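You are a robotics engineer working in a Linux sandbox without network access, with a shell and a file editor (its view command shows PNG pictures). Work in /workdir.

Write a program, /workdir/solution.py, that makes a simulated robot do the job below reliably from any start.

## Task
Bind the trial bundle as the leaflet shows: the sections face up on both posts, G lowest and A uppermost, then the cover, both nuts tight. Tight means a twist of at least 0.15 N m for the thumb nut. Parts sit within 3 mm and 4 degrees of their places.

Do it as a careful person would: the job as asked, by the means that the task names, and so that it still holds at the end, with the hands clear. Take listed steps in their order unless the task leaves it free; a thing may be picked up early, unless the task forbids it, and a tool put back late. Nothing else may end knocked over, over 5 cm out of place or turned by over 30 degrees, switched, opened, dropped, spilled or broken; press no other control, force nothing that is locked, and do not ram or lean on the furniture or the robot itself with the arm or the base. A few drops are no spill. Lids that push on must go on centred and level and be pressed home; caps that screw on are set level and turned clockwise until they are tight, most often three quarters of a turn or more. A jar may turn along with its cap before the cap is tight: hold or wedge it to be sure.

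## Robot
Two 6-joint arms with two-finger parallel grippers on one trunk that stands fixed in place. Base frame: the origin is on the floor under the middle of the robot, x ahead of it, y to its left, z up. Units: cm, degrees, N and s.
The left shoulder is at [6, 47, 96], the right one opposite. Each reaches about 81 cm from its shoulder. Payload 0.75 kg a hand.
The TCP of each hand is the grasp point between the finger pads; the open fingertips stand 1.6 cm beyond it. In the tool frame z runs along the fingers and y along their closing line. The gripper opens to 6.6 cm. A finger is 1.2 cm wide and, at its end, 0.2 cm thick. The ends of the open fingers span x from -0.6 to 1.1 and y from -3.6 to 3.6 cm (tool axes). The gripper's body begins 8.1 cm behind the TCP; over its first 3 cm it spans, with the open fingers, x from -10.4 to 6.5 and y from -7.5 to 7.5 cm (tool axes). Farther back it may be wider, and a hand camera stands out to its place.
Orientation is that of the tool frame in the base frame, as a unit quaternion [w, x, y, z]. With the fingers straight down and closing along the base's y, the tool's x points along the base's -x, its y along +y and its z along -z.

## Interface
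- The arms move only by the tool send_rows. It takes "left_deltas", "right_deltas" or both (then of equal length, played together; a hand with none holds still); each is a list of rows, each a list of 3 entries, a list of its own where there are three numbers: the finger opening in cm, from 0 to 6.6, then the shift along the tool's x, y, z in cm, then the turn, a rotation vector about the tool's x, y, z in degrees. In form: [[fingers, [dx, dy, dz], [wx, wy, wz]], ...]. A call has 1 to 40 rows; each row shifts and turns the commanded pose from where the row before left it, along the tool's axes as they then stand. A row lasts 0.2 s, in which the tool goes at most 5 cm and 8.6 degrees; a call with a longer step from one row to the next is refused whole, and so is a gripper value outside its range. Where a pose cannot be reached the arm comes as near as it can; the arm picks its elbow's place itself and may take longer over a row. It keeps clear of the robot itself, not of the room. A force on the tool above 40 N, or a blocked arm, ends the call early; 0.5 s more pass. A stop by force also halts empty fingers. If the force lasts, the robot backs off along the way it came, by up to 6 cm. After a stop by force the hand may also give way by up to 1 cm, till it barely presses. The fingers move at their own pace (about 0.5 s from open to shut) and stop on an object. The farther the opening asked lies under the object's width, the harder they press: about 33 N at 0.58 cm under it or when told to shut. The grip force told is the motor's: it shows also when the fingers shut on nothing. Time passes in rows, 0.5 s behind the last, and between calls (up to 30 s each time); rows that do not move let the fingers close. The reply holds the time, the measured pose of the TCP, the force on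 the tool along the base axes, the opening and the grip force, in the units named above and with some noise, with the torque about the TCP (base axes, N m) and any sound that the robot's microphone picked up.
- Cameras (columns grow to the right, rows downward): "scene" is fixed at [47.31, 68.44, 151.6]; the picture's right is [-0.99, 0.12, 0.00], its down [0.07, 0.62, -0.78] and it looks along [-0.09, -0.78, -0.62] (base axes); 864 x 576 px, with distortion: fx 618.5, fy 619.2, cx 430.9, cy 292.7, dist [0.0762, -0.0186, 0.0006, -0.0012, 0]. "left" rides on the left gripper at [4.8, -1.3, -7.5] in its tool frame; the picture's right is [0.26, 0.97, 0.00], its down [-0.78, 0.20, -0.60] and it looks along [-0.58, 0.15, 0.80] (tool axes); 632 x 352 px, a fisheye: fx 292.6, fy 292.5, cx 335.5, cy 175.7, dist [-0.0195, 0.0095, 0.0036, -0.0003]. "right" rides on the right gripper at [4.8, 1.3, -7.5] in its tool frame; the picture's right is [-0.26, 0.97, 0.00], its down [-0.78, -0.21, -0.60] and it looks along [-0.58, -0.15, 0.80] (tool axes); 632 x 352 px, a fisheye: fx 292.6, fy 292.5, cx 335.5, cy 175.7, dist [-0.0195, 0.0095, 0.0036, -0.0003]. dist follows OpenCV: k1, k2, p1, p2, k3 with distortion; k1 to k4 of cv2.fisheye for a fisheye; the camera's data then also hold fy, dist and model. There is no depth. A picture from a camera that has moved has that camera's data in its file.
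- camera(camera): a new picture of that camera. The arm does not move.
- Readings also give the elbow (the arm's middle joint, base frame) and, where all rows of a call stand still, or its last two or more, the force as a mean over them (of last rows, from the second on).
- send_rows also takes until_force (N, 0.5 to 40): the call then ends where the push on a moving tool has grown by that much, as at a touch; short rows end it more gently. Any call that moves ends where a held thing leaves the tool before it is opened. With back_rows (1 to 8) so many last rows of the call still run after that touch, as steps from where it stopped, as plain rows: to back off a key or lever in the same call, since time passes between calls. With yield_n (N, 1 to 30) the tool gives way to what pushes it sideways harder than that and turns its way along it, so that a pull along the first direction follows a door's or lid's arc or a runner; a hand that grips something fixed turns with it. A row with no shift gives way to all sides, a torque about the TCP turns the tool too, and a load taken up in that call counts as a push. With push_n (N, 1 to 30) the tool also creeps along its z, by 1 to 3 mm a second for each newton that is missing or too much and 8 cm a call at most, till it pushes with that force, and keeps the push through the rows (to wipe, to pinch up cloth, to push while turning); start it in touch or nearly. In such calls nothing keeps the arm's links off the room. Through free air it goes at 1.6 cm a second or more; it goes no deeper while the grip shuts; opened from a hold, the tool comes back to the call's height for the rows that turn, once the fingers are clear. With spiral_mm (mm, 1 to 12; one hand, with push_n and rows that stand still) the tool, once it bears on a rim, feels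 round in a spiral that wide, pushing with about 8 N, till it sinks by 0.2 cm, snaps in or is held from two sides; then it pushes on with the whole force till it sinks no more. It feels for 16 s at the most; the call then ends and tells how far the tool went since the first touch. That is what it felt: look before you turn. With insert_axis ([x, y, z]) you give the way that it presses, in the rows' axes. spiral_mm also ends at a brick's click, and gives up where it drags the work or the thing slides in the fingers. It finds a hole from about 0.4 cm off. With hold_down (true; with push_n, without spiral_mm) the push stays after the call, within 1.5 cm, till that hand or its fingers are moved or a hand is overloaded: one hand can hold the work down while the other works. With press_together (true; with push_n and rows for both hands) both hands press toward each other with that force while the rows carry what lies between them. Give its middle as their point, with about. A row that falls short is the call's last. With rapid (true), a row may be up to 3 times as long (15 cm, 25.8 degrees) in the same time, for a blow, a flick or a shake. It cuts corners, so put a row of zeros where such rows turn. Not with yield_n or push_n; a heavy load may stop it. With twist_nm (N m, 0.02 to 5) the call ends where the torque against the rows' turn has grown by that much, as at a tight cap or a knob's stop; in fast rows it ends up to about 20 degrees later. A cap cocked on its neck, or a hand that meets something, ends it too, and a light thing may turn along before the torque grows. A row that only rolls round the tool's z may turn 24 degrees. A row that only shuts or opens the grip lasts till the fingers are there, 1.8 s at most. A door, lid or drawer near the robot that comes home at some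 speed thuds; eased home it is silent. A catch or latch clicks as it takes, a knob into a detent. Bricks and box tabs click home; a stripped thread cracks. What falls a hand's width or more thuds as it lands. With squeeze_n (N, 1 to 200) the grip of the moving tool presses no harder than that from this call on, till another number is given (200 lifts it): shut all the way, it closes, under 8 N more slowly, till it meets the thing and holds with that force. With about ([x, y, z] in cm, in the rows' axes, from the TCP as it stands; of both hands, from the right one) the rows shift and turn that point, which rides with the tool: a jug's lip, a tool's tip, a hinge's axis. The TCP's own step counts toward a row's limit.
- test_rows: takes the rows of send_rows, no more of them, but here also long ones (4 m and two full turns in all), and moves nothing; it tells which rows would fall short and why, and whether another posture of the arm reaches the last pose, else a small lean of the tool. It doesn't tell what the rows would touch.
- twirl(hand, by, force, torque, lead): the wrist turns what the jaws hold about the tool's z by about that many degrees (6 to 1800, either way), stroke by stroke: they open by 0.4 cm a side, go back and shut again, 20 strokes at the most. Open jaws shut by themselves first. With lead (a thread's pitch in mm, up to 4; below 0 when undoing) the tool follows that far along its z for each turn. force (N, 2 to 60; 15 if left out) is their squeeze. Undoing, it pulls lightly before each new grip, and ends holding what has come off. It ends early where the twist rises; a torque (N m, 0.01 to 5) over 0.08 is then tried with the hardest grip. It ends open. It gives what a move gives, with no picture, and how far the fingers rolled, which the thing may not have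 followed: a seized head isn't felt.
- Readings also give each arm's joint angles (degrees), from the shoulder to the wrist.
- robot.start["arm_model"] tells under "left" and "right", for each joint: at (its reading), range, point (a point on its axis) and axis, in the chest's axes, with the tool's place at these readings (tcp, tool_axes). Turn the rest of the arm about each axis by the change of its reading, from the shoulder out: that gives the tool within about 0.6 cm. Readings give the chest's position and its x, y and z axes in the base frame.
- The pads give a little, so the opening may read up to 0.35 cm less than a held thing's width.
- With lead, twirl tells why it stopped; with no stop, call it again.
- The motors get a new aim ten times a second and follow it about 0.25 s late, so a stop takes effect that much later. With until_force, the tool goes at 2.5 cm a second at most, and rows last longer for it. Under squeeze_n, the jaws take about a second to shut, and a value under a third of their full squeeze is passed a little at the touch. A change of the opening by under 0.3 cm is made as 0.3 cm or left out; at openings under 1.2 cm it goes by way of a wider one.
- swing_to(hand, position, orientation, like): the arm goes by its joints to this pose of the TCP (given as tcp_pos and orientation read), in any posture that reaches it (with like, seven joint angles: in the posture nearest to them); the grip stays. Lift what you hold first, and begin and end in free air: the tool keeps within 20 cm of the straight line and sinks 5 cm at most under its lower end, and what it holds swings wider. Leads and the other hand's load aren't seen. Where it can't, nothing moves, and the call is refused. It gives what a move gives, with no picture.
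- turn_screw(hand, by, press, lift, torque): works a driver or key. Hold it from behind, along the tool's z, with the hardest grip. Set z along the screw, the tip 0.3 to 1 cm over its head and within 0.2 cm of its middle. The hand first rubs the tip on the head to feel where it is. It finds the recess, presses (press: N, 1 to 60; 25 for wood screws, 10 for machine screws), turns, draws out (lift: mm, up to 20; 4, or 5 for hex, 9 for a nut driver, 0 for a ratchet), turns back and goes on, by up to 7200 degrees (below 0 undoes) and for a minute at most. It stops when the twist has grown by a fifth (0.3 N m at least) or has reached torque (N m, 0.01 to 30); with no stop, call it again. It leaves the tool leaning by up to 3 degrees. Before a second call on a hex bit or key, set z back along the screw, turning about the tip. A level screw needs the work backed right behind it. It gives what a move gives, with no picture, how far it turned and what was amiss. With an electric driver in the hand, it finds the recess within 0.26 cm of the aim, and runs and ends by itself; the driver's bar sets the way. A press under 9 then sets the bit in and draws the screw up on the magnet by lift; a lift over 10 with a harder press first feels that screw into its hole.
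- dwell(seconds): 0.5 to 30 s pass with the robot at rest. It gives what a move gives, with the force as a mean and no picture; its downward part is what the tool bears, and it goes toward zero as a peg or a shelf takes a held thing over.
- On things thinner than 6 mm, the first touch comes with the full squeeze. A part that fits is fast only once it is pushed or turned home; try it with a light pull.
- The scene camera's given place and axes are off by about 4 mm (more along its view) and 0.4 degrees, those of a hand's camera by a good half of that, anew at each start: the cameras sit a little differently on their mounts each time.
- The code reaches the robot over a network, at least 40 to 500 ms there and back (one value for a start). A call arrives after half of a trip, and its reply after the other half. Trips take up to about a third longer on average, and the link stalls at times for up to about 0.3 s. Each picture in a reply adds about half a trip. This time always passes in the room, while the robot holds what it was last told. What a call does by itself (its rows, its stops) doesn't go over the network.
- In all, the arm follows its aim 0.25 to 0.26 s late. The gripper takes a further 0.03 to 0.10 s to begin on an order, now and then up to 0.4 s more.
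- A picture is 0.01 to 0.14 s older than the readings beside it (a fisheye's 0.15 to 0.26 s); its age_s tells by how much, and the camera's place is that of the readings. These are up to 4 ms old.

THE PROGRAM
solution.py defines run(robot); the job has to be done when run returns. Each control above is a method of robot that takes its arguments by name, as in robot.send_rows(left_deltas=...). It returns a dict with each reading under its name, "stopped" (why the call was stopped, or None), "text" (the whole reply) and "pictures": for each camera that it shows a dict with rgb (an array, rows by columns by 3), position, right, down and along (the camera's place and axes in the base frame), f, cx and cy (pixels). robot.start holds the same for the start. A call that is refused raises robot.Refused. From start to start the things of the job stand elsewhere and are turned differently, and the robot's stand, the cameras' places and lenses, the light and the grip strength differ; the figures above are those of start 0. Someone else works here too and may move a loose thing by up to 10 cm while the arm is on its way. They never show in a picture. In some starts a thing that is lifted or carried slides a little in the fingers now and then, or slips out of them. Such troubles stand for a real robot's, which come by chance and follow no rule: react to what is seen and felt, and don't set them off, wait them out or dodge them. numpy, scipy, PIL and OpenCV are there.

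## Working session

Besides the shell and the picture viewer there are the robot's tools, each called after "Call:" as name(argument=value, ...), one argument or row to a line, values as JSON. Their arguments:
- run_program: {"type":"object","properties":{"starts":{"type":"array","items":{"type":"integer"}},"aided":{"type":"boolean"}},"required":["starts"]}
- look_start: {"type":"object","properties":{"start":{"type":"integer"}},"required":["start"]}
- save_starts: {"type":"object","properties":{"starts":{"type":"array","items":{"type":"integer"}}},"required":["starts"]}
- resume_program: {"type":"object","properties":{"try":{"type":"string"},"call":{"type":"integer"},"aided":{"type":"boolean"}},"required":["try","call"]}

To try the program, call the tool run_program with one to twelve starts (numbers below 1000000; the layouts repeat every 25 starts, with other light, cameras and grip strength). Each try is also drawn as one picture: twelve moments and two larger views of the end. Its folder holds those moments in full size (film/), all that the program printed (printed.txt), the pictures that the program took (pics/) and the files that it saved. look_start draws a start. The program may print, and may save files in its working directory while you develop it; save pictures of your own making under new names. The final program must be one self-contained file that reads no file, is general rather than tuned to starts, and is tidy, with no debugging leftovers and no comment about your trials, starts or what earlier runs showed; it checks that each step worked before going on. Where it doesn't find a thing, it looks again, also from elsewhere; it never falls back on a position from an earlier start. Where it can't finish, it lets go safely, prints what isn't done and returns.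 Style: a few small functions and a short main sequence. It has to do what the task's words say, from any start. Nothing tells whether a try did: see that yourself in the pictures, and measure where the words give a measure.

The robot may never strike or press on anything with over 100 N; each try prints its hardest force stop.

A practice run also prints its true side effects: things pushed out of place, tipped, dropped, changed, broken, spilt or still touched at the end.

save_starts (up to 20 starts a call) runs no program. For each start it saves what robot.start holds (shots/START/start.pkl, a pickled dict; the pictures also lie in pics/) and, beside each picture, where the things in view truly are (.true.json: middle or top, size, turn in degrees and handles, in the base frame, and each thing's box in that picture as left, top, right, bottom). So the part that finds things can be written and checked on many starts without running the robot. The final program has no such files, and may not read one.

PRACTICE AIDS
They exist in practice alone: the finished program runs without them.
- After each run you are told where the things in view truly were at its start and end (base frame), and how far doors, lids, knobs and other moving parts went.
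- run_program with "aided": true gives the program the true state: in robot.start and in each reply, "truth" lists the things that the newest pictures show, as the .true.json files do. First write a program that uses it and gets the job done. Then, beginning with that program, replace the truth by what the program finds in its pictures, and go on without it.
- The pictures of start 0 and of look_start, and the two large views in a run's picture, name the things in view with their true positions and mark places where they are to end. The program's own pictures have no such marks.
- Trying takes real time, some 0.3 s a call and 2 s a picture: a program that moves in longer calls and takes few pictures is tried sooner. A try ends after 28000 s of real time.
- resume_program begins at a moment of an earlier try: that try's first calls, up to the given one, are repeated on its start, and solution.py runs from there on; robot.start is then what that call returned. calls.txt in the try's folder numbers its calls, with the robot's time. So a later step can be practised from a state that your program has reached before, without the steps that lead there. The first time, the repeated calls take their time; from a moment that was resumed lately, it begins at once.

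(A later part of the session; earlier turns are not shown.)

View /workdir/view/a.png

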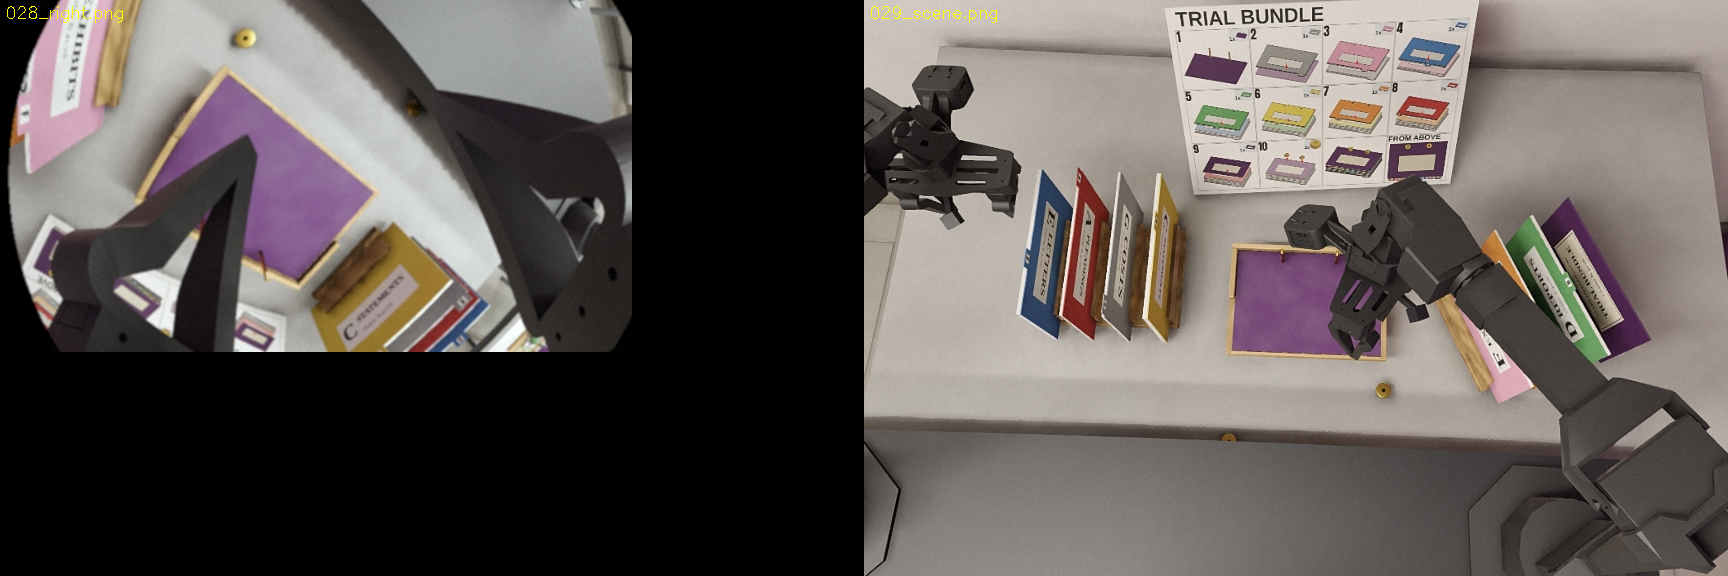

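```bash
cd /workdir && ls -la . src dev && wc -l src/*.py && cat dev/build.sh
```

```text
.:
total 56
drwxr-xr-x  9 agent agent 4096 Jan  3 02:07 .
drwxr-xr-x 22 root  root  4096 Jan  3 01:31 ..
drwxr-xr-x  3 agent agent 4096 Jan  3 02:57 dev
-rw-r--r--  1 agent agent 8527 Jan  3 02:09 geo2.pkl
drwxr-xr-x  2 agent agent 4096 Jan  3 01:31 pics
drwxr-xr-x 16 agent agent 4096 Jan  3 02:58 runs
drwxr-xr-x 32 agent agent 4096 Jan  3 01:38 shots
-rw-r--r--  1 agent agent 1168 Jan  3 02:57 solution.py
drwxr-xr-x  2 agent agent 4096 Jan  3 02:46 src
drwxr-xr-x  3 agent agent 4096 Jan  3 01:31 start0
drwxr-xr-x  2 agent agent 4096 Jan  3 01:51 view

dev:
total 200
drwxr-xr-x 3 agent agent  4096 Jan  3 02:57 .
drwxr-xr-x 9 agent agent  4096 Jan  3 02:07 ..
drwxr-xr-x 2 agent agent  4096 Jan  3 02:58 __pycache__
-rwxr-xr-x 1 agent agent    59 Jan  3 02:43 build.sh
-rw-r--r-- 1 agent agent  1462 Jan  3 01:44 cam.py
-rw-r--r-- 1 agent agent  2118 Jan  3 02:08 col2.py
-rw-r--r-- 1 agent agent  1463 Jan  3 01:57 colstat.py
-rw-r--r-- 1 agent agent 51405 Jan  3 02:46 core.py
-rw-r--r-- 1 agent agent 13471 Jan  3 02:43 core_old.py
-rw-r--r-- 1 agent agent  1325 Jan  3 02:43 d2.py
-rw-r--r-- 1 agent agent  1344 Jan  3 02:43 dv.py
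-rw-r--r-- 1 agent agent   903 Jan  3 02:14 err1.py
-rw-r--r-- 1 agent agent  1175 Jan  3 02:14 err2.py
-rw-r--r-- 1 agent agent  1052 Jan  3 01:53 feas.py
-rw-r--r-- 1 agent agent  1935 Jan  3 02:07 fing.py
-rw-r--r-- 1 agent agent  1830 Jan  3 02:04 geo1.py
-rw-r--r-- 1 agent agent  2615 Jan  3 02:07 geo2.py
-rw-r--r-- 1 agent agent  2892 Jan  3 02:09 geo3.py
-rw-r--r-- 1 agent agent  2577 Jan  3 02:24 geo4.py
-rw-r--r-- 1 agent agent   425 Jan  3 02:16 id1.py
-rw-r--r-- 1 agent agent  1998 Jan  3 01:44 kin.py
-rw-r--r-- 1 agent agent   791 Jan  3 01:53 layouts.py
-rw-r--r-- 1 agent agent  4464 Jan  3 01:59 lib0.py
-rw-r--r-- 1 agent agent   866 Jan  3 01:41 mont.py
-rw-r--r-- 1 agent agent   435 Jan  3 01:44 o1.py
-rw-r--r-- 1 agent agent  1338 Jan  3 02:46 rig.py
-rw-r--r-- 1 agent agent   585 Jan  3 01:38 sheet.py
-rw-r--r-- 1 agent agent   381 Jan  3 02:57 sol_main.py
-rw-r--r-- 1 agent agent   543 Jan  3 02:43 t1.py
-rw-r--r-- 1 agent agent   978 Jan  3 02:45 t2.py
-rw-r--r-- 1 agent agent  1648 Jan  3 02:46 t3.py
-rw-r--r-- 1 agent agent  1107 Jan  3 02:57 t4.py
-rw-r--r-- 1 agent agent   994 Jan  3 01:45 topdown.py
-rw-r--r-- 1 agent agent   812 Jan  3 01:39 truths.py

src:
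total 76
drwxr-xr-x 2 agent agent  4096 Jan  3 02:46 .
drwxr-xr-x 9 agent agent  4096 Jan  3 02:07 ..
-rw-r--r-- 1 agent agent   396 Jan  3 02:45 00_head.py
-rw-r--r-- 1 agent agent  2535 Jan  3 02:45 10_space.py
-rw-r--r-- 1 agent agent  5306 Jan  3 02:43 20_things.py
-rw-r--r-- 1 agent agent  9263 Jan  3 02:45 30_vision.py
-rw-r--r-- 1 agent agent  9003 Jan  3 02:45 40_arm.py
-rw-r--r-- 1 agent agent  7423 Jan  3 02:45 50_room.py
-rw-r--r-- 1 agent agent  5493 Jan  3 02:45 60_survey.py
-rw-r--r-- 1 agent agent 11986 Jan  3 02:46 70_plates.py
   11 src/00_head.py
   75 src/10_space.py
  101 src/20_things.py
  171 src/30_vision.py
  171 src/40_arm.py
  147 src/50_room.py
  111 src/60_survey.py
  256 src/70_plates.py
 1043 total
#!/bin/bash
cd /workdir && cat src/[0-9]*.py > dev/core.py
```

```bash
cd /workdir && cat src/00_head.py src/10_space.py src/20_things.py src/30_vision.py
```

```text
"""Bind the trial bundle: seven sections and the cover onto two posts, then both thumb nuts."""
from copy import copy
from itertools import combinations, permutations, product

import cv2
import numpy as np
from scipy.optimize import least_squares, linear_sum_assignment
from scipy.sparse.csgraph import dijkstra
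from scipy.spatial import ConvexHull
from scipy.spatial.transform import Rotation

# ---------------------------------------------------------------- poses (4 x 4, cm and degrees)

inv, norm = np.linalg.inv, np.linalg.norm
X, Y, Z = np.eye(3)


def pose(axes=np.eye(3), at=(0, 0, 0)):
    result = np.tile(np.eye(4), np.broadcast_shapes(np.shape(axes)[:-2], np.shape(at)[:-1]) + (1, 1))
    result[..., :3, :3], result[..., :3, 3] = axes, at
    return result


def shift(x=0., y=0., z=0.):
    return pose(at=np.stack(np.broadcast_arrays(x, y, z), -1))


def turn(x=0., y=0., z=0.):
    vector = np.stack(np.broadcast_arrays(x, y, z), -1).astype(float)
    axes = Rotation.from_rotvec(np.nan_to_num(vector).reshape(-1, 3), degrees=True).as_matrix()
    return pose(axes.reshape(vector.shape + (3,)))


def twist(step):
    """A pose as its shift and its rotation vector."""
    return np.concatenate([step[..., :3, 3], Rotation.from_matrix(step[..., :3, :3]).as_rotvec(degrees=True)], -1)


def untwist(six):
    six = np.moveaxis(six, -1, 0)
    return shift(*six[:3]) @ turn(*six[3:])


def between(start, end, count):
    return start @ untwist(np.linspace(0, twist(inv(start) @ end), count + 1)[1:])


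def place(frame, points):
    points = np.asarray(points, float)
    moved = points.reshape(-1, 3) @ frame[..., :3, :3].swapaxes(-1, -2) + frame[..., None, :3, 3]
    return moved.reshape(frame.shape[:-2] + points.shape)


def unit(vectors):
    return vectors / (norm(vectors, axis=-1, keepdims=True) + 1e-12)


def grid(*ranges):
    return np.stack(np.meshgrid(*ranges, indexing="ij"), -1).reshape(-1, len(ranges)).astype(float)


def spread(limit, step):
    return np.arange(-int(limit / step), int(limit / step) + 1) * step


class Solid:
    """The convex hull of some corners, with points along its edges."""

    def __init__(self, corners):
        self.planes = np.unique(ConvexHull(corners).equations.round(5), axis=0)
        on = abs(corners @ self.planes[:, :3].T + self.planes[:, 3]) < .01
        self.points = np.concatenate([corners] + [
            np.linspace(corners[i], corners[j], 2 + int(norm(corners[i] - corners[j]) / 3))[1:-1]
            for i, j in combinations(range(len(corners)), 2) if (on[i] & on[j]).sum() > 1])

    def hides(self, eye, points):
        outside = self.planes[:, :3] @ eye + self.planes[:, 3] + .02
        rate = (points - eye) @ self.planes[:, :3].T + 1e-12
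        cut = -outside / rate
        return np.where(rate < 0, cut, 0).max(-1).clip(0) < np.where(rate > 0, cut, 1).min(-1).clip(None, 1)


def box(xs, ys, zs):
    return Solid(grid(xs, ys, zs))


# ---------------------------------------------------------------- the things' shapes

TABLE, BOARD = 74., 80.2  # heights of the table and of the back board's face
POSTS, POST_TOP = np.array([[0., -4., 0.], [0., 4., 0.]]), 5.25
NUT_RADIUS, NUT_HEIGHT = 1.15, 1.3
STACK = [  # from below: name, paint, thickness, place of the tab
    ("section G", "grey", .4, -9), ("section F", "pink", .6, -6), ("section E", "blue", .6, -3),
    ("section D", "green", .6, 0), ("section C", "yellow", .7, 3), ("section B", "orange", .4, 6),
    ("section A", "red", .5, 9), ("cover", "purple", .2, None)]


def edge(start, end, outward, facing=Z, beyond=(0, 0, 0), spacing=.4):
    """Marks along a line where paint ends. Each holds its point, the line's way, the way out of the paint,
    the painted face's normal and that of a face beyond which has the same paint."""
    start, end = np.array(start, float), np.array(end, float)
    count = max(1, int(norm(end - start) / spacing))
    points = start + (end - start) * (np.arange(count)[:, None] + .5) / count
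    return np.array([[point, unit(end - start), outward, facing, beyond] for point in points])


def window(xs, ys):
    """Marks round a rectangle that is left out of the paint."""
    return np.concatenate([edge((x, ys[0] + .3, 0), (x, ys[1] - .3, 0), side * X) for x, side in zip(xs, (1, -1))] +
                          [edge((xs[0] + .3, y, 0), (xs[1] - .3, y, 0), side * Y) for y, side in zip(ys, (1, -1))])


def ring(centre, radius, sign, count=12):
    ways = turn(z=np.arange(count) * 360 / count)[:, :3, 0]
    return np.array([[centre + radius * way, np.cross(Z, way), sign * way, Z, 0 * Z] for way in ways])


def box_edges(*spans):
    """Marks on the long edges of a painted box, once for either face that meets there."""
    axes, marks = np.eye(3), []
    for (i, j, k), a, b in product(permutations(range(3)), (0, 1), (0, 1)):
        start, end = np.zeros(3), np.zeros(3)
        start[[i, j, k]] = spans[i][a], spans[j][b], spans[k][0]
        end[[i, j, k]] = spans[i][a], spans[j][b], spans[k][1]
        if norm(end - start) > .5:
            marks.append(edge(start, end, (2 * a - 1) * axes[i], (2 * b - 1) * axes[j], (2 * a - 1) * axes[i]))
    return np.concatenate(marks)


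class Body:
    """A rigid thing: its solids, its paint and the marks where that ends, its pose and the doubt about it."""

    def __init__(self, solids, frame=np.eye(4), paint=None, marks=np.zeros((0, 5, 3))):
        self.solids, self.pose, self.paint, self.marks, self.doubt = solids, frame, paint, marks, np.ones(6)

    def marks_for(self, eye):
        """The marks that show from a point given in the body's frame."""
        sight = unit(eye - self.marks[:, 0])
        return self.marks[((sight * self.marks[:, 3]).sum(-1) > .08) & ((sight * self.marks[:, 4]).sum(-1) <= .08)]


class Plate(Body):
    """A section or a board. The origin is on its face between the holes; x runs from the tab edge to the holes."""

    def __init__(self, name, paint, thickness, tab, label=True):
        self.name, self.thickness = name, thickness
        self.front, self.back, side, sheet = (-13.9, 1.5, 10.8, .2) if tab is None else (-13.6, 1.2, 10.5, .08)
        spans = (self.front, self.back), (-side, side)
        solids, marks = [box(*spans, (-thickness, 0))], [box_edges(*spans, (-sheet, 0))]
        if tab is not None:
            solids.append(box((self.front - 1.4, self.front + .1), (tab - 1.5, tab + 1.5), (-sheet - .1, .1)))
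        if label:
            marks += [window((-11, -5) if tab is None else (-10.72, -5.71), (-7, 7))]
            marks += [ring(hole, .32, -1) for hole in POSTS]
        super().__init__(solids, paint=paint, marks=np.concatenate(marks))


class Round(Body):
    """Upright brass cylinders, known by their outline against whatever lies behind them."""

    def __init__(self, centres, radius, bottom, top):
        self.centres, self.radius, self.bottom, self.top = centres, radius, bottom, top
        rim = ring(0, .9 * radius, 1, 6)[:, 0]
        super().__init__([Solid(np.r_[centre + rim + bottom * Z, centre + rim + top * Z]) for centre in centres])

    def marks_for(self, eye):
        marks = []
        for centre in self.centres:
            side = unit(np.cross(Z, eye - centre))
            for way in side, -side:
                foot = centre + self.radius * way
                marks.append(edge(foot + self.bottom * Z, foot + self.top * Z, way, spacing=.2))
            for height in self.bottom, self.top:
                rim = ring(centre + height * Z, self.radius, 1, 12 + int(20 * self.radius))
                near = ((eye - rim[:, 0]) * rim[:, 2]).sum(-1) > 0
                marks.append(rim[near != ((eye[2] > height) == (height == self.top))])
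        return np.concatenate(marks)


def wooden_jig():
    """The jig's platform, lip and fences. The origin is between the posts, on the back board."""
    spans = [((-14.39, 2.36), (-11.67, 11.67), (-1.48, -.28)), ((-14.42, -14.), (-11.2, 11.2), (-.28, .05)),
             ((1.63, 2.35), (-11.68, 11.68), (-.28, .7)), ((-6.13, 1.63), (10.93, 11.68), (-.28, .7)),
             ((-6.13, 1.63), (-11.68, -10.93), (-.28, .7))]
    return Body([box(*span) for span in spans], paint="wood", marks=np.concatenate([box_edges(*s) for s in spans]))


# ---------------------------------------------------------------- pictures

PAINTS = {  # each in shade and in light, against the table's grey
    "white": [(1., 1., 1.), (1.3, 1.3, 1.3)], "grey": [(.58, .58, .57), (.75, .75, .74)],
    "black": [(.15, .15, .15), (.33, .33, .33)], "wood": [(.5, .37, .22), (.95, .77, .48), (1.2, 1.06, .84)],
    "purple": [(.27, .14, .28), (.55, .32, .58), (.72, .5, .78)], "red": [(.74, .26, .24), (1., .45, .42)],
    "orange": [(.95, .58, .23), (1.25, .88, .48)], "yellow": [(.85, .7, .26), (1.2, 1.1, .5)],
    "green": [(.42, .7, .4), (.65, .97, .68)], "blue": [(.28, .43, .64), (.5, .72, 1.)],
    "pink": [(1.05, .76, .88), (1.25, 1.03, 1.18)]}


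def tint(rgb):
    """Colours as two chroma values and a lightness that counts for little."""
    light = rgb.mean(-1) + .06
    return np.stack([(rgb[..., 0] - rgb[..., 1]) / light,
                     .6 * (rgb[..., 0] + rgb[..., 1] - 2 * rgb[..., 2]) / light, .3 * np.log(light)], -1)


def sample(image, pixels):
    flat = np.nan_to_num(pixels).reshape(-1, pixels.shape[-2], 2).clip(-9, 9999).astype(np.float32)
    parts = [cv2.remap(image, flat[i:i + 30000], None, cv2.INTER_LINEAR, borderMode=cv2.BORDER_REPLICATE)
             for i in range(0, len(flat), 30000)]
    return np.concatenate(parts).reshape(pixels.shape[:-1] + image.shape[2:])


class View:
    """A picture, its lens, and the pose of its camera with the doubt about it."""

    def __init__(self, picture, fingers=()):
        axes = np.array([picture["right"], picture["down"], picture["along"]]).T
        self.pose = pose(Rotation.from_matrix(axes).as_matrix(), picture["position"])
        self.doubt, self.lens, self.fingers = np.repeat([1.5, 3], 3), picture, fingers
        rgb = picture["rgb"].astype(np.float32) + 1
        red, green, blue = rgb[::4, ::4].reshape(-1, 3).T
        plain = (abs((red + blue) / green - 2) < .16) & (abs(blue / red - .88) < .2) & (green > 90)
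        self.rgb = rgb / np.median(np.c_[red, green, blue][plain], axis=0) if plain.sum() > 50 else rgb / 170
        self.tint = tint(cv2.GaussianBlur(self.rgb, (0, 0), .7))
        self.shares = {}

    def project(self, points):
        x, y, z = np.moveaxis(place(inv(self.pose), points), -1, 0)
        k = self.lens["dist"]
        if self.lens["model"] == "fisheye":
            radius = np.hypot(x, y) + 1e-9
            angle = np.arctan2(radius, z).clip(None, 1.5)
            scale = angle * np.polyval([*k[3::-1], 1], angle ** 2) / radius
            u, v = x * scale, y * scale
        else:
            x, y = (x / z.clip(1e-3)).clip(-1.5, 1.5), (y / z.clip(1e-3)).clip(-1.5, 1.5)
            r2 = x * x + y * y
            scale = np.polyval([k[4], k[1], k[0], 1], r2)
            u = x * scale + 2 * k[2] * x * y + k[3] * (r2 + 2 * x * x)
            v = y * scale + 2 * k[3] * x * y + k[2] * (r2 + 2 * y * y)
        return np.stack([self.lens["f"] * u + self.lens["cx"], self.lens["fy"] * v + self.lens["cy"]], -1)

    def holds(self, pixels):
        size = np.array(self.rgb.shape[1::-1])
        inside = ((pixels > 4) & (pixels < size - 5)).all(-1)
        if self.lens["model"] == "fisheye":
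            inside &= norm(pixels - [self.lens["cx"], self.lens["cy"]], axis=-1) < 1.05 * self.lens["f"]
        return inside

    def clear(self, points, bodies):
        """Which points these bodies don't hide."""
        clear = np.ones(len(points), bool)
        for body in bodies:
            back = inv(body.pose)
            eye, local = place(back, self.pose[:3, 3]), place(back, points)
            for solid in body.solids:
                clear[clear] = ~solid.hides(eye, local[clear])
        return clear

    def marks(self, body, bodies):
        """The body's marks in sight: their points, their pixels and the way out of the paint in the picture."""
        marks = body.marks_for(place(inv(body.pose), self.pose[:3, 3]))
        points = place(body.pose, marks[:, 0])
        marks = marks[self.holds(self.project(points)) & self.clear(points, [*bodies, Body(self.fingers, self.pose)])]
        pixels, along, outward = (self.project(place(body.pose, marks[:, 0] + step))
                                  for step in (0, .05 * marks[:, 1], .05 * marks[:, 2]))
        normal = unit(along - pixels)[:, ::-1] * [1, -1]
        return place(body.pose, marks[:, 0]), pixels, normal * np.sign(((outward - pixels) * normal).sum(-1))[:, None]

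    def share(self, paint):
        """For each pixel, how likely it is to show that paint."""
        if not self.shares:
            odds = {name: sum((.003 + cv2.transform(np.square(self.tint - shade), np.ones((1, 3)))) ** -2
                              for shade in tint(np.float32(shades))) for name, shades in PAINTS.items()}
            total = sum(odds.values())
            self.shares = {name: (value / total).astype(np.float32) for name, value in odds.items()}
        return self.shares[paint]


def crossings(view, body, bodies, reach):
    """Where the picture shows the body's paint end, near each mark: points, normals, misses in pixels, weights."""
    points, pixels, normal = view.marks(body, bodies)
    if not len(points):
        return points, normal, np.zeros(0), np.zeros(0)
    steps = np.arange(-reach - 2, reach + 2.1, .5)
    line = pixels[:, None] + normal[:, None] * steps[:, None]
    rgb = np.mean([sample(view.rgb, line + side * normal[:, None, ::-1] * [1, -1]) for side in (-1, 0, 1)], axis=0)
    if body.paint:
        share = sample(view.share(body.paint), line)
    else:
        share = (norm(rgb - rgb[:, -2:-1], axis=-1) / .25).clip(0, 1)
    slope = norm(rgb[:, 2:] - rgb[:, :-2], axis=-1)
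    peak = (slope[:, 3:-3] >= slope[:, 2:-4]) & (slope[:, 3:-3] >= slope[:, 4:-2])
    score = peak * (slope[:, 3:-3] / .06).clip(0, 1) * (share[:, :-8] - share[:, 8:]).clip(0)
    best = (score / (1 + (steps[4:-4] / reach) ** 2)).argmax(1)
    rows = np.arange(len(best))
    window = slope[rows[:, None], best[:, None] + np.arange(1, 6)]
    window = (window - .5 * window[:, 2:3]).clip(0) + 1e-9
    miss = steps[best + 4] + window @ np.linspace(-1, 1, 5) / window.sum(1)
    return points, normal, miss, (score[rows, best] / .4).clip(0, 1) * (score[rows, best] > .1)


def leverage(view, points, normal, frame):
    """Pixels along the normals that the points go for each cm and degree that they move with the frame."""
    pixels = view.project(points)
    push = np.stack([((view.project(points + .01 * axis) - pixels) * normal).sum(-1) / .01
                     for axis in frame[:3, :3].T], -1)
    return np.c_[push, np.radians(np.cross(place(inv(frame), points), push))]


def fit(views, shown, free, others=(), reaches=(8, 6, 4, 3, 2, 2)):
    """Move the free views and bodies till the shown bodies' marks lie on the pictures' edges.

    Gives, for each shown body, how many marks met an edge and how many were in sight."""
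    expected = [thing.pose for thing in free]
    trust = np.concatenate([1 / np.square(thing.doubt) for thing in free])
    for reach in reaches:
        matrix = np.diag(trust)
        vector = trust * np.concatenate([twist(inv(thing.pose) @ first) for thing, first in zip(free, expected)])
        met = {body: np.zeros(2) for body in shown}
        for view, body in product(views, shown):
            points, normal, miss, weight = crossings(view, body, [*shown, *others], reach)
            met[body] += (weight > 0) @ (abs(miss) < 1.2).astype(float), len(miss)
            weight = .3 * weight / (1 + (4 * miss / reach) ** 2) * (2 / reach) ** 2
            rows = np.hstack([leverage(view, points, normal, thing.pose) * ((thing is body) - (thing is view))
                              for thing in free])
            matrix += rows.T @ (rows * weight[:, None])
            vector += rows.T @ (miss * weight)
        covariance = inv(matrix)
        for i, (thing, step) in enumerate(zip(free, (covariance @ vector).reshape(-1, 6))):
            thing.pose, thing.scatter = thing.pose @ untwist(step), covariance[6 * i:6 * i + 6, 6 * i:6 * i + 6]
    return met


def contrast(view, body, frames, others, width, count=50):
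    """For the body at each of these poses near its own: how well its paint ends where its marks are."""
    marks = body.marks_for(place(inv(body.pose), view.pose[:3, 3]))
    marks = marks[view.clear(place(body.pose, marks[:, 0]), others)]
    marks = marks[::len(marks) // count + 1]
    if not len(marks):
        return np.zeros(len(frames))
    inner, outer = (view.project(place(frames, marks[:, 0] + side * marks[:, 2])) for side in (-width, width))
    share = view.share(body.paint)
    return ((sample(share, inner) - sample(share, outer)) * view.holds(outer)).mean(-1)


def about(frame, *ranges):
    """Motions in the room: each combination of these shifts (x, y, z) and turns (x, y, z) in the frame's axes."""
    return frame @ untwist(grid(*ranges)) @ inv(frame)


def search(view, bodies, motions, others=(), width=.5):
    """The motion after which the bodies match the picture best, and how well they then do."""
    score = np.mean([contrast(view, body, motions @ body.pose, [*bodies, *others], width)
                     for body in bodies if body.paint], axis=0)
    return motions[score.argmax()], score.max()
```

```bash
cd /workdir && cat src/40_arm.py src/50_room.py
```

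```text
# ---------------------------------------------------------------- the arms

UPPER_ARM, FOREARM, HAND = (5.955, 30.), 30., 20.
LOWEST, HIGHEST = np.array([-120, -70, 16, -171, 12, -171]), np.array([120, 67, 165, 171, 116, 171])
# How far friction and sag leave each joint from its aim, going down and going up.
LAG = np.array([[.17, 2.3, .8, .17, .2, .2], [-.2, .12, -.25, -.15, -.3, -.15]])
# The doubt about each joint's zero, about the shoulder's pose and about the camera's mount.
ARM_DOUBT = np.array([2.5, 1.5, 1.5, 4, 2, 3, .6, .6, .15, .1, .1, .4, .2, .2, .2, .25, .25, .25])
FINGER = np.concatenate([grid((-.6, .9), (0, .3), [1.6]), grid((-1.2, 1.75), (0, 2.9), [-2.6]),
                         grid((-1.8, 2.1), (0, 3.6), [-4.2]), grid((-2, 2.3), (0, 3.6), [-8.1])])
LINKS = [[box((-2.5, 8), (-3.5, 3.5), (8, 33))], [box((0, 32), (-3.2, 3.2), (-3, 3))],
         [box((-2.6, 2.6), (-7.5, 7.5), (-12, -8.1)), box((-3.3, 3.3), (-3.3, 3.3), (-21, -12)),
          box((-11, -3), (-2.6, 2.6), (-15, -8.5)), box((2.6, 6.5), (-2.6, 2.6), (-10, -6.5))]]


class Unfinished(Exception):
    """A step that can't be done."""


def links(base, side, joints):
    """The poses of the upper arm, the forearm and the tool."""
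    waist, shoulder, elbow, roll, bend, spin = np.moveaxis(joints, -1, 0)
    upper = base @ turn(z=side * waist) @ turn(y=shoulder)
    fore = upper @ shift(UPPER_ARM[0], 0, UPPER_ARM[1]) @ turn(y=elbow - 90) @ turn(x=side * roll)
    return upper, fore, fore @ shift(FOREARM) @ turn(y=bend + 90) @ turn(z=side * spin) @ shift(z=HAND)


def joints_for(base, side, tools):
    """The joints that give these tool poses; out of reach the elbow comes out straight."""
    tools = inv(base) @ tools
    x, y, z = np.moveaxis(tools[..., :3, 3] - HAND * tools[..., :3, 2], -1, 0)
    upper, crook = np.hypot(*UPPER_ARM), np.arctan2(*UPPER_ARM)
    reach = norm([x, y, z], axis=0)
    at_shoulder = np.arccos(np.clip((upper ** 2 + reach ** 2 - FOREARM ** 2) / (2 * upper * reach), -1, 1))
    at_elbow = np.arccos(np.clip((reach ** 2 - upper ** 2 - FOREARM ** 2) / (2 * upper * FOREARM), -1, 1))
    waist, shoulder, elbow = np.degrees([np.arctan2(y, x), np.arctan2(np.hypot(x, y), z) - at_shoulder - crook,
                                         at_elbow + crook])
    rest = inv(turn(z=waist) @ turn(y=shoulder + elbow - 90)) @ tools @ turn(y=-90)
    roll, bend, spin = np.degrees([np.arctan2(rest[..., 1, 0], -rest[..., 2, 0]), np.arccos(rest[..., 0, 0].clip(-1, 1)),
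                                   np.arctan2(rest[..., 0, 1], rest[..., 0, 2])])
    return np.stack([side * waist, shoulder, elbow, side * roll, bend, side * spin], -1)


class Arm:
    """One arm. Its joints and its tool pose are the true ones, as far as its camera has shown the readings' errors."""

    def __init__(self, robot, hand):
        self.robot, self.hand, self.side = robot, hand, 1 if hand == "right" else -1
        model, chest = robot.start["arm_model"][hand], np.round(robot.start["chest position"], 1)
        self.shoulder = shift(*(chest + model["point"][1]))
        self.errors, self.sightings, self.lag = np.zeros(18), [], LAG.copy()
        self.held, self.in_hand, self.opening = None, np.eye(4), 6.6
        self.take_in(robot.start)
        self.aim, self.mount = self.told, inv(self.told) @ View(robot.start["pictures"][hand]).pose

    def take_in(self, reply):
        w, *xyz = reply[self.hand + "_orientation"]
        self.told = pose(Rotation.from_quat([*xyz, w]).as_matrix(), reply[self.hand + "_tcp_pos"])
        self.width, self.reply = reply[self.hand + "_gripper_width"], reply
        if self.held:
            self.held.pose = self.tool @ self.in_hand

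    @property
    def joints(self):
        return joints_for(self.shoulder, self.side, self.told) + self.errors[:6]

    @property
    def tool(self):
        return self.links(self.joints)[2]

    def links(self, joints):
        return links(self.shoulder @ untwist(self.errors[6:12]), self.side, joints)

    def solve(self, tools):
        return joints_for(self.shoulder @ untwist(self.errors[6:12]), self.side, tools)

    def strain(self, joints):
        """A cost that grows toward the joints' limits and is infinite beyond them."""
        room = np.minimum(joints - self.errors[:6] - LOWEST, HIGHEST - joints + self.errors[:6])
        return np.where(room > 0, np.exp(-room.clip(0) / 8), np.inf).sum(-1)

    def camera(self, read, errors):
        tool = links(self.shoulder @ untwist(errors[6:12]), self.side, read + errors[:6])[2]
        return tool @ self.mount @ untwist(errors[12:])

    def fingers(self, width):
        return [FINGER * [1, sign, 1] + sign * width / 2 * Y for sign in (-1, 1)]

    def bodies(self):
        upper, fore, tool = self.links(self.joints)
        return [Body(LINKS[0], upper), Body(LINKS[1], fore),
                Body(LINKS[2] + [Solid(finger) for finger in self.fingers(self.width)], tool)]

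    def view(self, reply):
        return View(reply["pictures"][self.hand], [Solid(place(inv(self.mount), f)) for f in self.fingers(self.width)])

    def look(self):
        """A new picture from the hand's camera, at the pose where that is believed to be."""
        self.take_in(self.robot.dwell(seconds=.5))
        view = self.view(self.robot.camera(camera=self.hand))
        view.read = joints_for(self.shoulder, self.side, view.pose @ inv(self.mount))
        view.pose = self.camera(view.read, self.errors)
        return view

    def calibrate(self, view):
        """Fit the readings' errors to all pictures whose true pose was found."""
        scatter = view.scatter + np.diag(np.repeat([.06, .12], 3) ** 2)
        self.sightings.append((view.read, inv(view.pose), inv(np.linalg.cholesky(scatter))))
        read, back, weight = map(np.array, zip(*self.sightings))

        def misses(errors):
            miss = weight @ twist(back @ self.camera(read, errors))[..., None]
            return np.r_[miss.ravel(), errors / ARM_DOUBT]

        self.errors = least_squares(misses, self.errors, loss="soft_l1", f_scale=2, max_nfev=12).x

    def resume(self):
        """Make the commanded pose known, at the start and after a call that moved by itself."""
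        self.aim = links(self.shoulder, self.side, self.joints - self.errors[:6] - self.lag.mean(0))[2]
        x, y, z, w = Rotation.from_matrix(self.aim[:3, :3]).as_quat().tolist()
        self.take_in(self.robot.swing_to(hand=self.hand, position=self.aim[:3, 3].tolist(), orientation=[w, x, y, z]))

    def send(self, steps, **options):
        for first in range(0, len(steps), 40):
            rows = [[float(self.opening), step[:3].tolist(), step[3:].tolist()] for step in steps[first:first + 40]]
            self.take_in(self.robot.send_rows(**{self.hand + "_deltas": rows}, **options))
            if self.reply["stopped"]:
                self.resume()
                return False
        return True

    def grip(self, opening, squeeze=200):
        self.opening = opening
        self.send(np.zeros((2, 6)), squeeze_n=squeeze)

    def follow(self, path, pace=1., free=True):
        """Drive the joints through a path, each aimed past its goal by its lag. Free moves refine the lags."""
        path = np.vstack([self.joints, path])
        fine = np.vstack([path[:1]] + [np.linspace(a, b, 2 + int(abs(b - a).max() / 2))[1:] for a, b in zip(path, path[1:])])
        tools = self.links(fine)[2]
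        steps = twist(inv(tools[:-1]) @ tools[1:])
        clock = np.r_[0, np.maximum(norm(steps[:, :3], axis=1) / 3.5, norm(steps[:, 3:], axis=1) / 6.5).cumsum() / pace]
        ticks = np.linspace(0, clock[-1], 2 + int(clock[-1]))
        marks = np.array([np.interp(ticks, clock, column) for column in fine.T]).T
        way, steps = np.zeros(6), []
        for before, mark in zip(marks, marks[1:]):
            way = (way + (mark - before) / .1).clip(-1, 1)
            lag = (self.lag * [1 - way, 1 + way]).sum(0) / 2
            aim = links(self.shoulder, self.side, mark - self.errors[:6] - lag)[2]
            step = twist(inv(self.aim) @ aim)
            poses = np.r_[[self.aim], between(self.aim, aim, 1 + int(max(norm(step[:3]) / 4.9, norm(step[3:]) / 8.5)))]
            steps.extend(twist(inv(poses[:-1]) @ poses[1:]))
            self.aim = aim
        went = self.send(steps)
        if went and free:
            self.lag += .6 * (self.joints - path[-1]).clip(-1, 1) * [way == -1, way == 1]
            self.lag = self.lag.clip(LAG - 1.2, LAG + 1.2)
        return went

    def glide(self, tool, pace=.5, free=True):
        """Move the tool straight to a pose."""
        step = twist(inv(self.tool) @ tool)
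        path = self.solve(between(self.tool, tool, 1 + int(norm(step[:3]) + norm(step[3:]) / 3)))
        return self.follow(path, pace, free)

    def settle(self, tool, tolerance=.1, point=(0, 0, 0), tries=4):
        for _ in range(tries):
            if norm(place(self.tool, point) - place(tool, point)) > tolerance:
                self.glide(tool)


# ---------------------------------------------------------------- the room and the ways through it

UPRIGHT = pose(np.array([-Z, -X, Y]).T)  # a plate standing on its hole edge and facing along y


class Sorter(Body):
    """Four slots in a row along y, which is also the way that the plates face."""

    def __init__(self, frame, plates):
        super().__init__([box((-8, 8), (-10, 10), (0, 5))], frame)
        self.slots = dict(zip(plates, (np.arange(4) - 1.5) * 5.5))
        self.move(np.eye(4))

    def move(self, motion):
        self.pose = motion @ self.pose
        for plate, y in self.slots.items():
            plate.pose = self.pose @ shift(0, y + plate.thickness / 2, 1.4 + plate.back) @ UPRIGHT

    def hull(self):
        ys = list(self.slots.values())
        return Body(self.solids + [box((-11, 11), (min(ys) - .7, max(ys) + .7), (0, 17.7))] if ys else self.solids, self.pose)


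class Room:
    """What is known of the things, and the two arms among them."""

    def __init__(self, robot):
        self.robot, self.left, self.right = robot, Arm(robot, "left"), Arm(robot, "right")
        self.jig, self.posts = wooden_jig(), Round(POSTS, .25, 0, POST_TOP - .17)
        self.plates, self.stack = [Plate(*entry) for entry in STACK], [Plate("back board", "purple", .2, None, False)]
        self.sorters, self.nuts = [], []
        self.table = Body([box((10, 120), (-120, 120), (0, TABLE))])
        self.stand = Body([box((-40, 18), (-90, 90), (0, 83.3))])
        self.unseen = [Body([box((20, 120), (-120, 120), (0, 92))])]

    def put_jig(self, frame):
        self.jig.pose = self.posts.pose = self.stack[0].pose = frame

    @property
    def height(self):
        return sum(plate.thickness for plate in self.stack[1:])

    def other(self, arm):
        return self.left if arm is self.right else self.right

    def surroundings(self, arm):
        """What an arm keeps clear of even while it works: the furniture, the leaflet behind the jig, the other arm."""
        leaflet = Solid(np.r_[grid((4.5, 36), (-32, 32), [-6]), grid((17, 36), (-32, 32), [21])])
        other = self.other(arm)
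        return [self.table, self.stand, Body([leaflet], self.jig.pose), *other.bodies(), *filter(None, [other.held])]

    def obstacles(self, arm):
        jig = Body([box((-15.2, 2.5), (-11.8, 11.8), (-6, self.height + 1)), box((-1.2, 1.2), (-5.2, 5.2), (0, POST_TOP))],
                   self.jig.pose)
        return [*self.surroundings(arm), jig, *(sorter.hull() for sorter in self.sorters), *self.nuts, *self.unseen]

    def screens(self, arm=None):
        """All that may hide something from that arm's camera."""
        bodies = [self.jig, *self.stack[-1:], *self.sorters, *(plate for sorter in self.sorters for plate in sorter.slots)]
        for each in self.left, self.right:
            bodies += [*filter(None, [each.held]), *(each.bodies() if each is not arm else [])]
        return bodies


def gaps(arm, joints, obstacles, width=None):
    """For each posture, how far the arm and its load stay from each obstacle."""
    hand = [solid.points for solid in LINKS[2] + [Solid(finger) for finger in arm.fingers(width or arm.width)]]
    load = [place(arm.in_hand, solid.points) for solid in arm.held.solids] if arm.held else []
    parts = LINKS[0][0].points, LINKS[1][0].points, np.concatenate(hand + load)
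    points = np.concatenate([place(*pair) for pair in zip(arm.links(np.reshape(joints, (-1, 6))), parts)], axis=1)
    return distances(points, obstacles)


def distances(points, obstacles):
    """From each set of points to each obstacle."""
    flat = np.r_[points.reshape(-1, 3).T, np.ones((1, points[..., 0].size))].astype(np.float32)
    return np.stack([np.min([(np.float32(solid.planes @ inv(body.pose)) @ flat).max(0).reshape(points.shape[:-1]).min(-1)
                             for solid in body.solids], axis=0) for body in obstacles], -1)


def route(arm, goal, obstacles, margin=3.):
    """A short path of joints to the goal, searched among random postures. Only near its ends may the margin shrink."""
    ends, random = np.array([arm.joints, goal]), np.random.default_rng(0)
    at_ends = gaps(arm, ends, obstacles)

    def clear(joints):
        away = abs(joints[:, None] - ends).max(-1)[..., None]
        return (gaps(arm, joints, obstacles) > np.minimum(margin, (at_ends - .3 + .08 * away).min(1))).all(-1)

    def passable(a, b):
        return clear(np.linspace(a, b, 3 + int(abs(b - a).max() / 2.5))).all()

    if passable(*ends):
        return ends[1:]
    nearby = shift(*(random.normal([-3, 0, 8], 6, (120, 1, 3)).T)).reshape(-1, 1, 4, 4) @ arm.links(ends)[2]
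    anywhere = ends[0] + random.random((250, 1)) * (goal - ends[0]) + random.normal([0, -12, -5, 0, 0, 0], 20, (250, 6))
    nodes = np.r_[arm.solve(nearby).reshape(-1, 6), anywhere]
    nodes = nodes[np.isfinite(arm.strain(nodes))]
    nodes = np.r_[ends, nodes[clear(nodes)]]
    lengths, checked = 4 + norm((nodes[:, None] - nodes) * [1, 1, 1, .4, .5, .3], axis=-1) ** 1.1, set()
    for _ in range(600):
        before, path = dijkstra(lengths, indices=1, return_predecessors=True)[1], [0]
        while before[path[-1]] >= 0:
            path.append(before[path[-1]])
        if path[-1] != 1:
            break
        for pair in zip(path, path[1:]):
            if pair not in checked and not passable(*nodes[list(pair)]):
                lengths[pair] = lengths[pair[::-1]] = 0
                break
            checked.add(pair)
        else:
            return nodes[path[1:]]
    raise Unfinished(f"the {arm.hand} arm finds no free way")


def travel(room, arm, goal):
    if not arm.follow(route(arm, goal, room.obstacles(arm)), .7 if arm.held else 1.):
        raise Unfinished(f"the {arm.hand} arm was stopped on its way: {arm.reply['stopped']}")


def park(room, arm):
    travel(room, arm, np.array([0, -35, 95, 0, 100, 0.]))


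def viewpoint(room, arm, bodies, reach, shun=(), obstacles=(), margin=4., screens=()):
    """The posture from which the arm's camera tells most about these bodies, away from those to be shunned."""
    random, count = np.random.default_rng(len(shun)), 6000
    centre = np.concatenate([place(body.pose, solid.points) for body in bodies for solid in body.solids]).mean(0)
    along = unit(random.normal(-.8 * Z, 1, (count, 3)))
    right = unit(np.cross(along, random.normal(size=(count, 3))))
    cameras = pose(np.stack([right, np.cross(along, right), along], -1), centre - along * random.uniform(*reach, (count, 1)))
    cameras = cameras @ turn(x=random.uniform(-16, -4, count))
    joints = arm.solve(cameras @ inv(arm.mount))
    keep = np.flatnonzero(arm.strain(joints) < .9)[:500]
    keep = keep[gaps(arm, joints[keep], [*room.obstacles(arm), *obstacles]).min(-1) > margin][:150]
    if not len(keep):
        raise Unfinished(f"the {arm.hand} camera can't be brought into view")
    view, screens, worth = arm.view(room.robot.start), [*bodies, *screens], []
    for view.pose, posture in zip(cameras[keep], joints[keep]):
        rows = np.concatenate([leverage(view, *view.marks(body, screens)[::2], pose(at=centre)) for body in bodies])
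        near = sum(np.exp(-norm(posture - other) / 40) for other in shun)
        worth.append(np.linalg.slogdet(rows.T @ rows + np.eye(6))[1] - 12 * near - 2 * arm.strain(posture)
                     - norm(posture - arm.joints) / 100)
    return joints[keep[np.argmax(worth)]]
```

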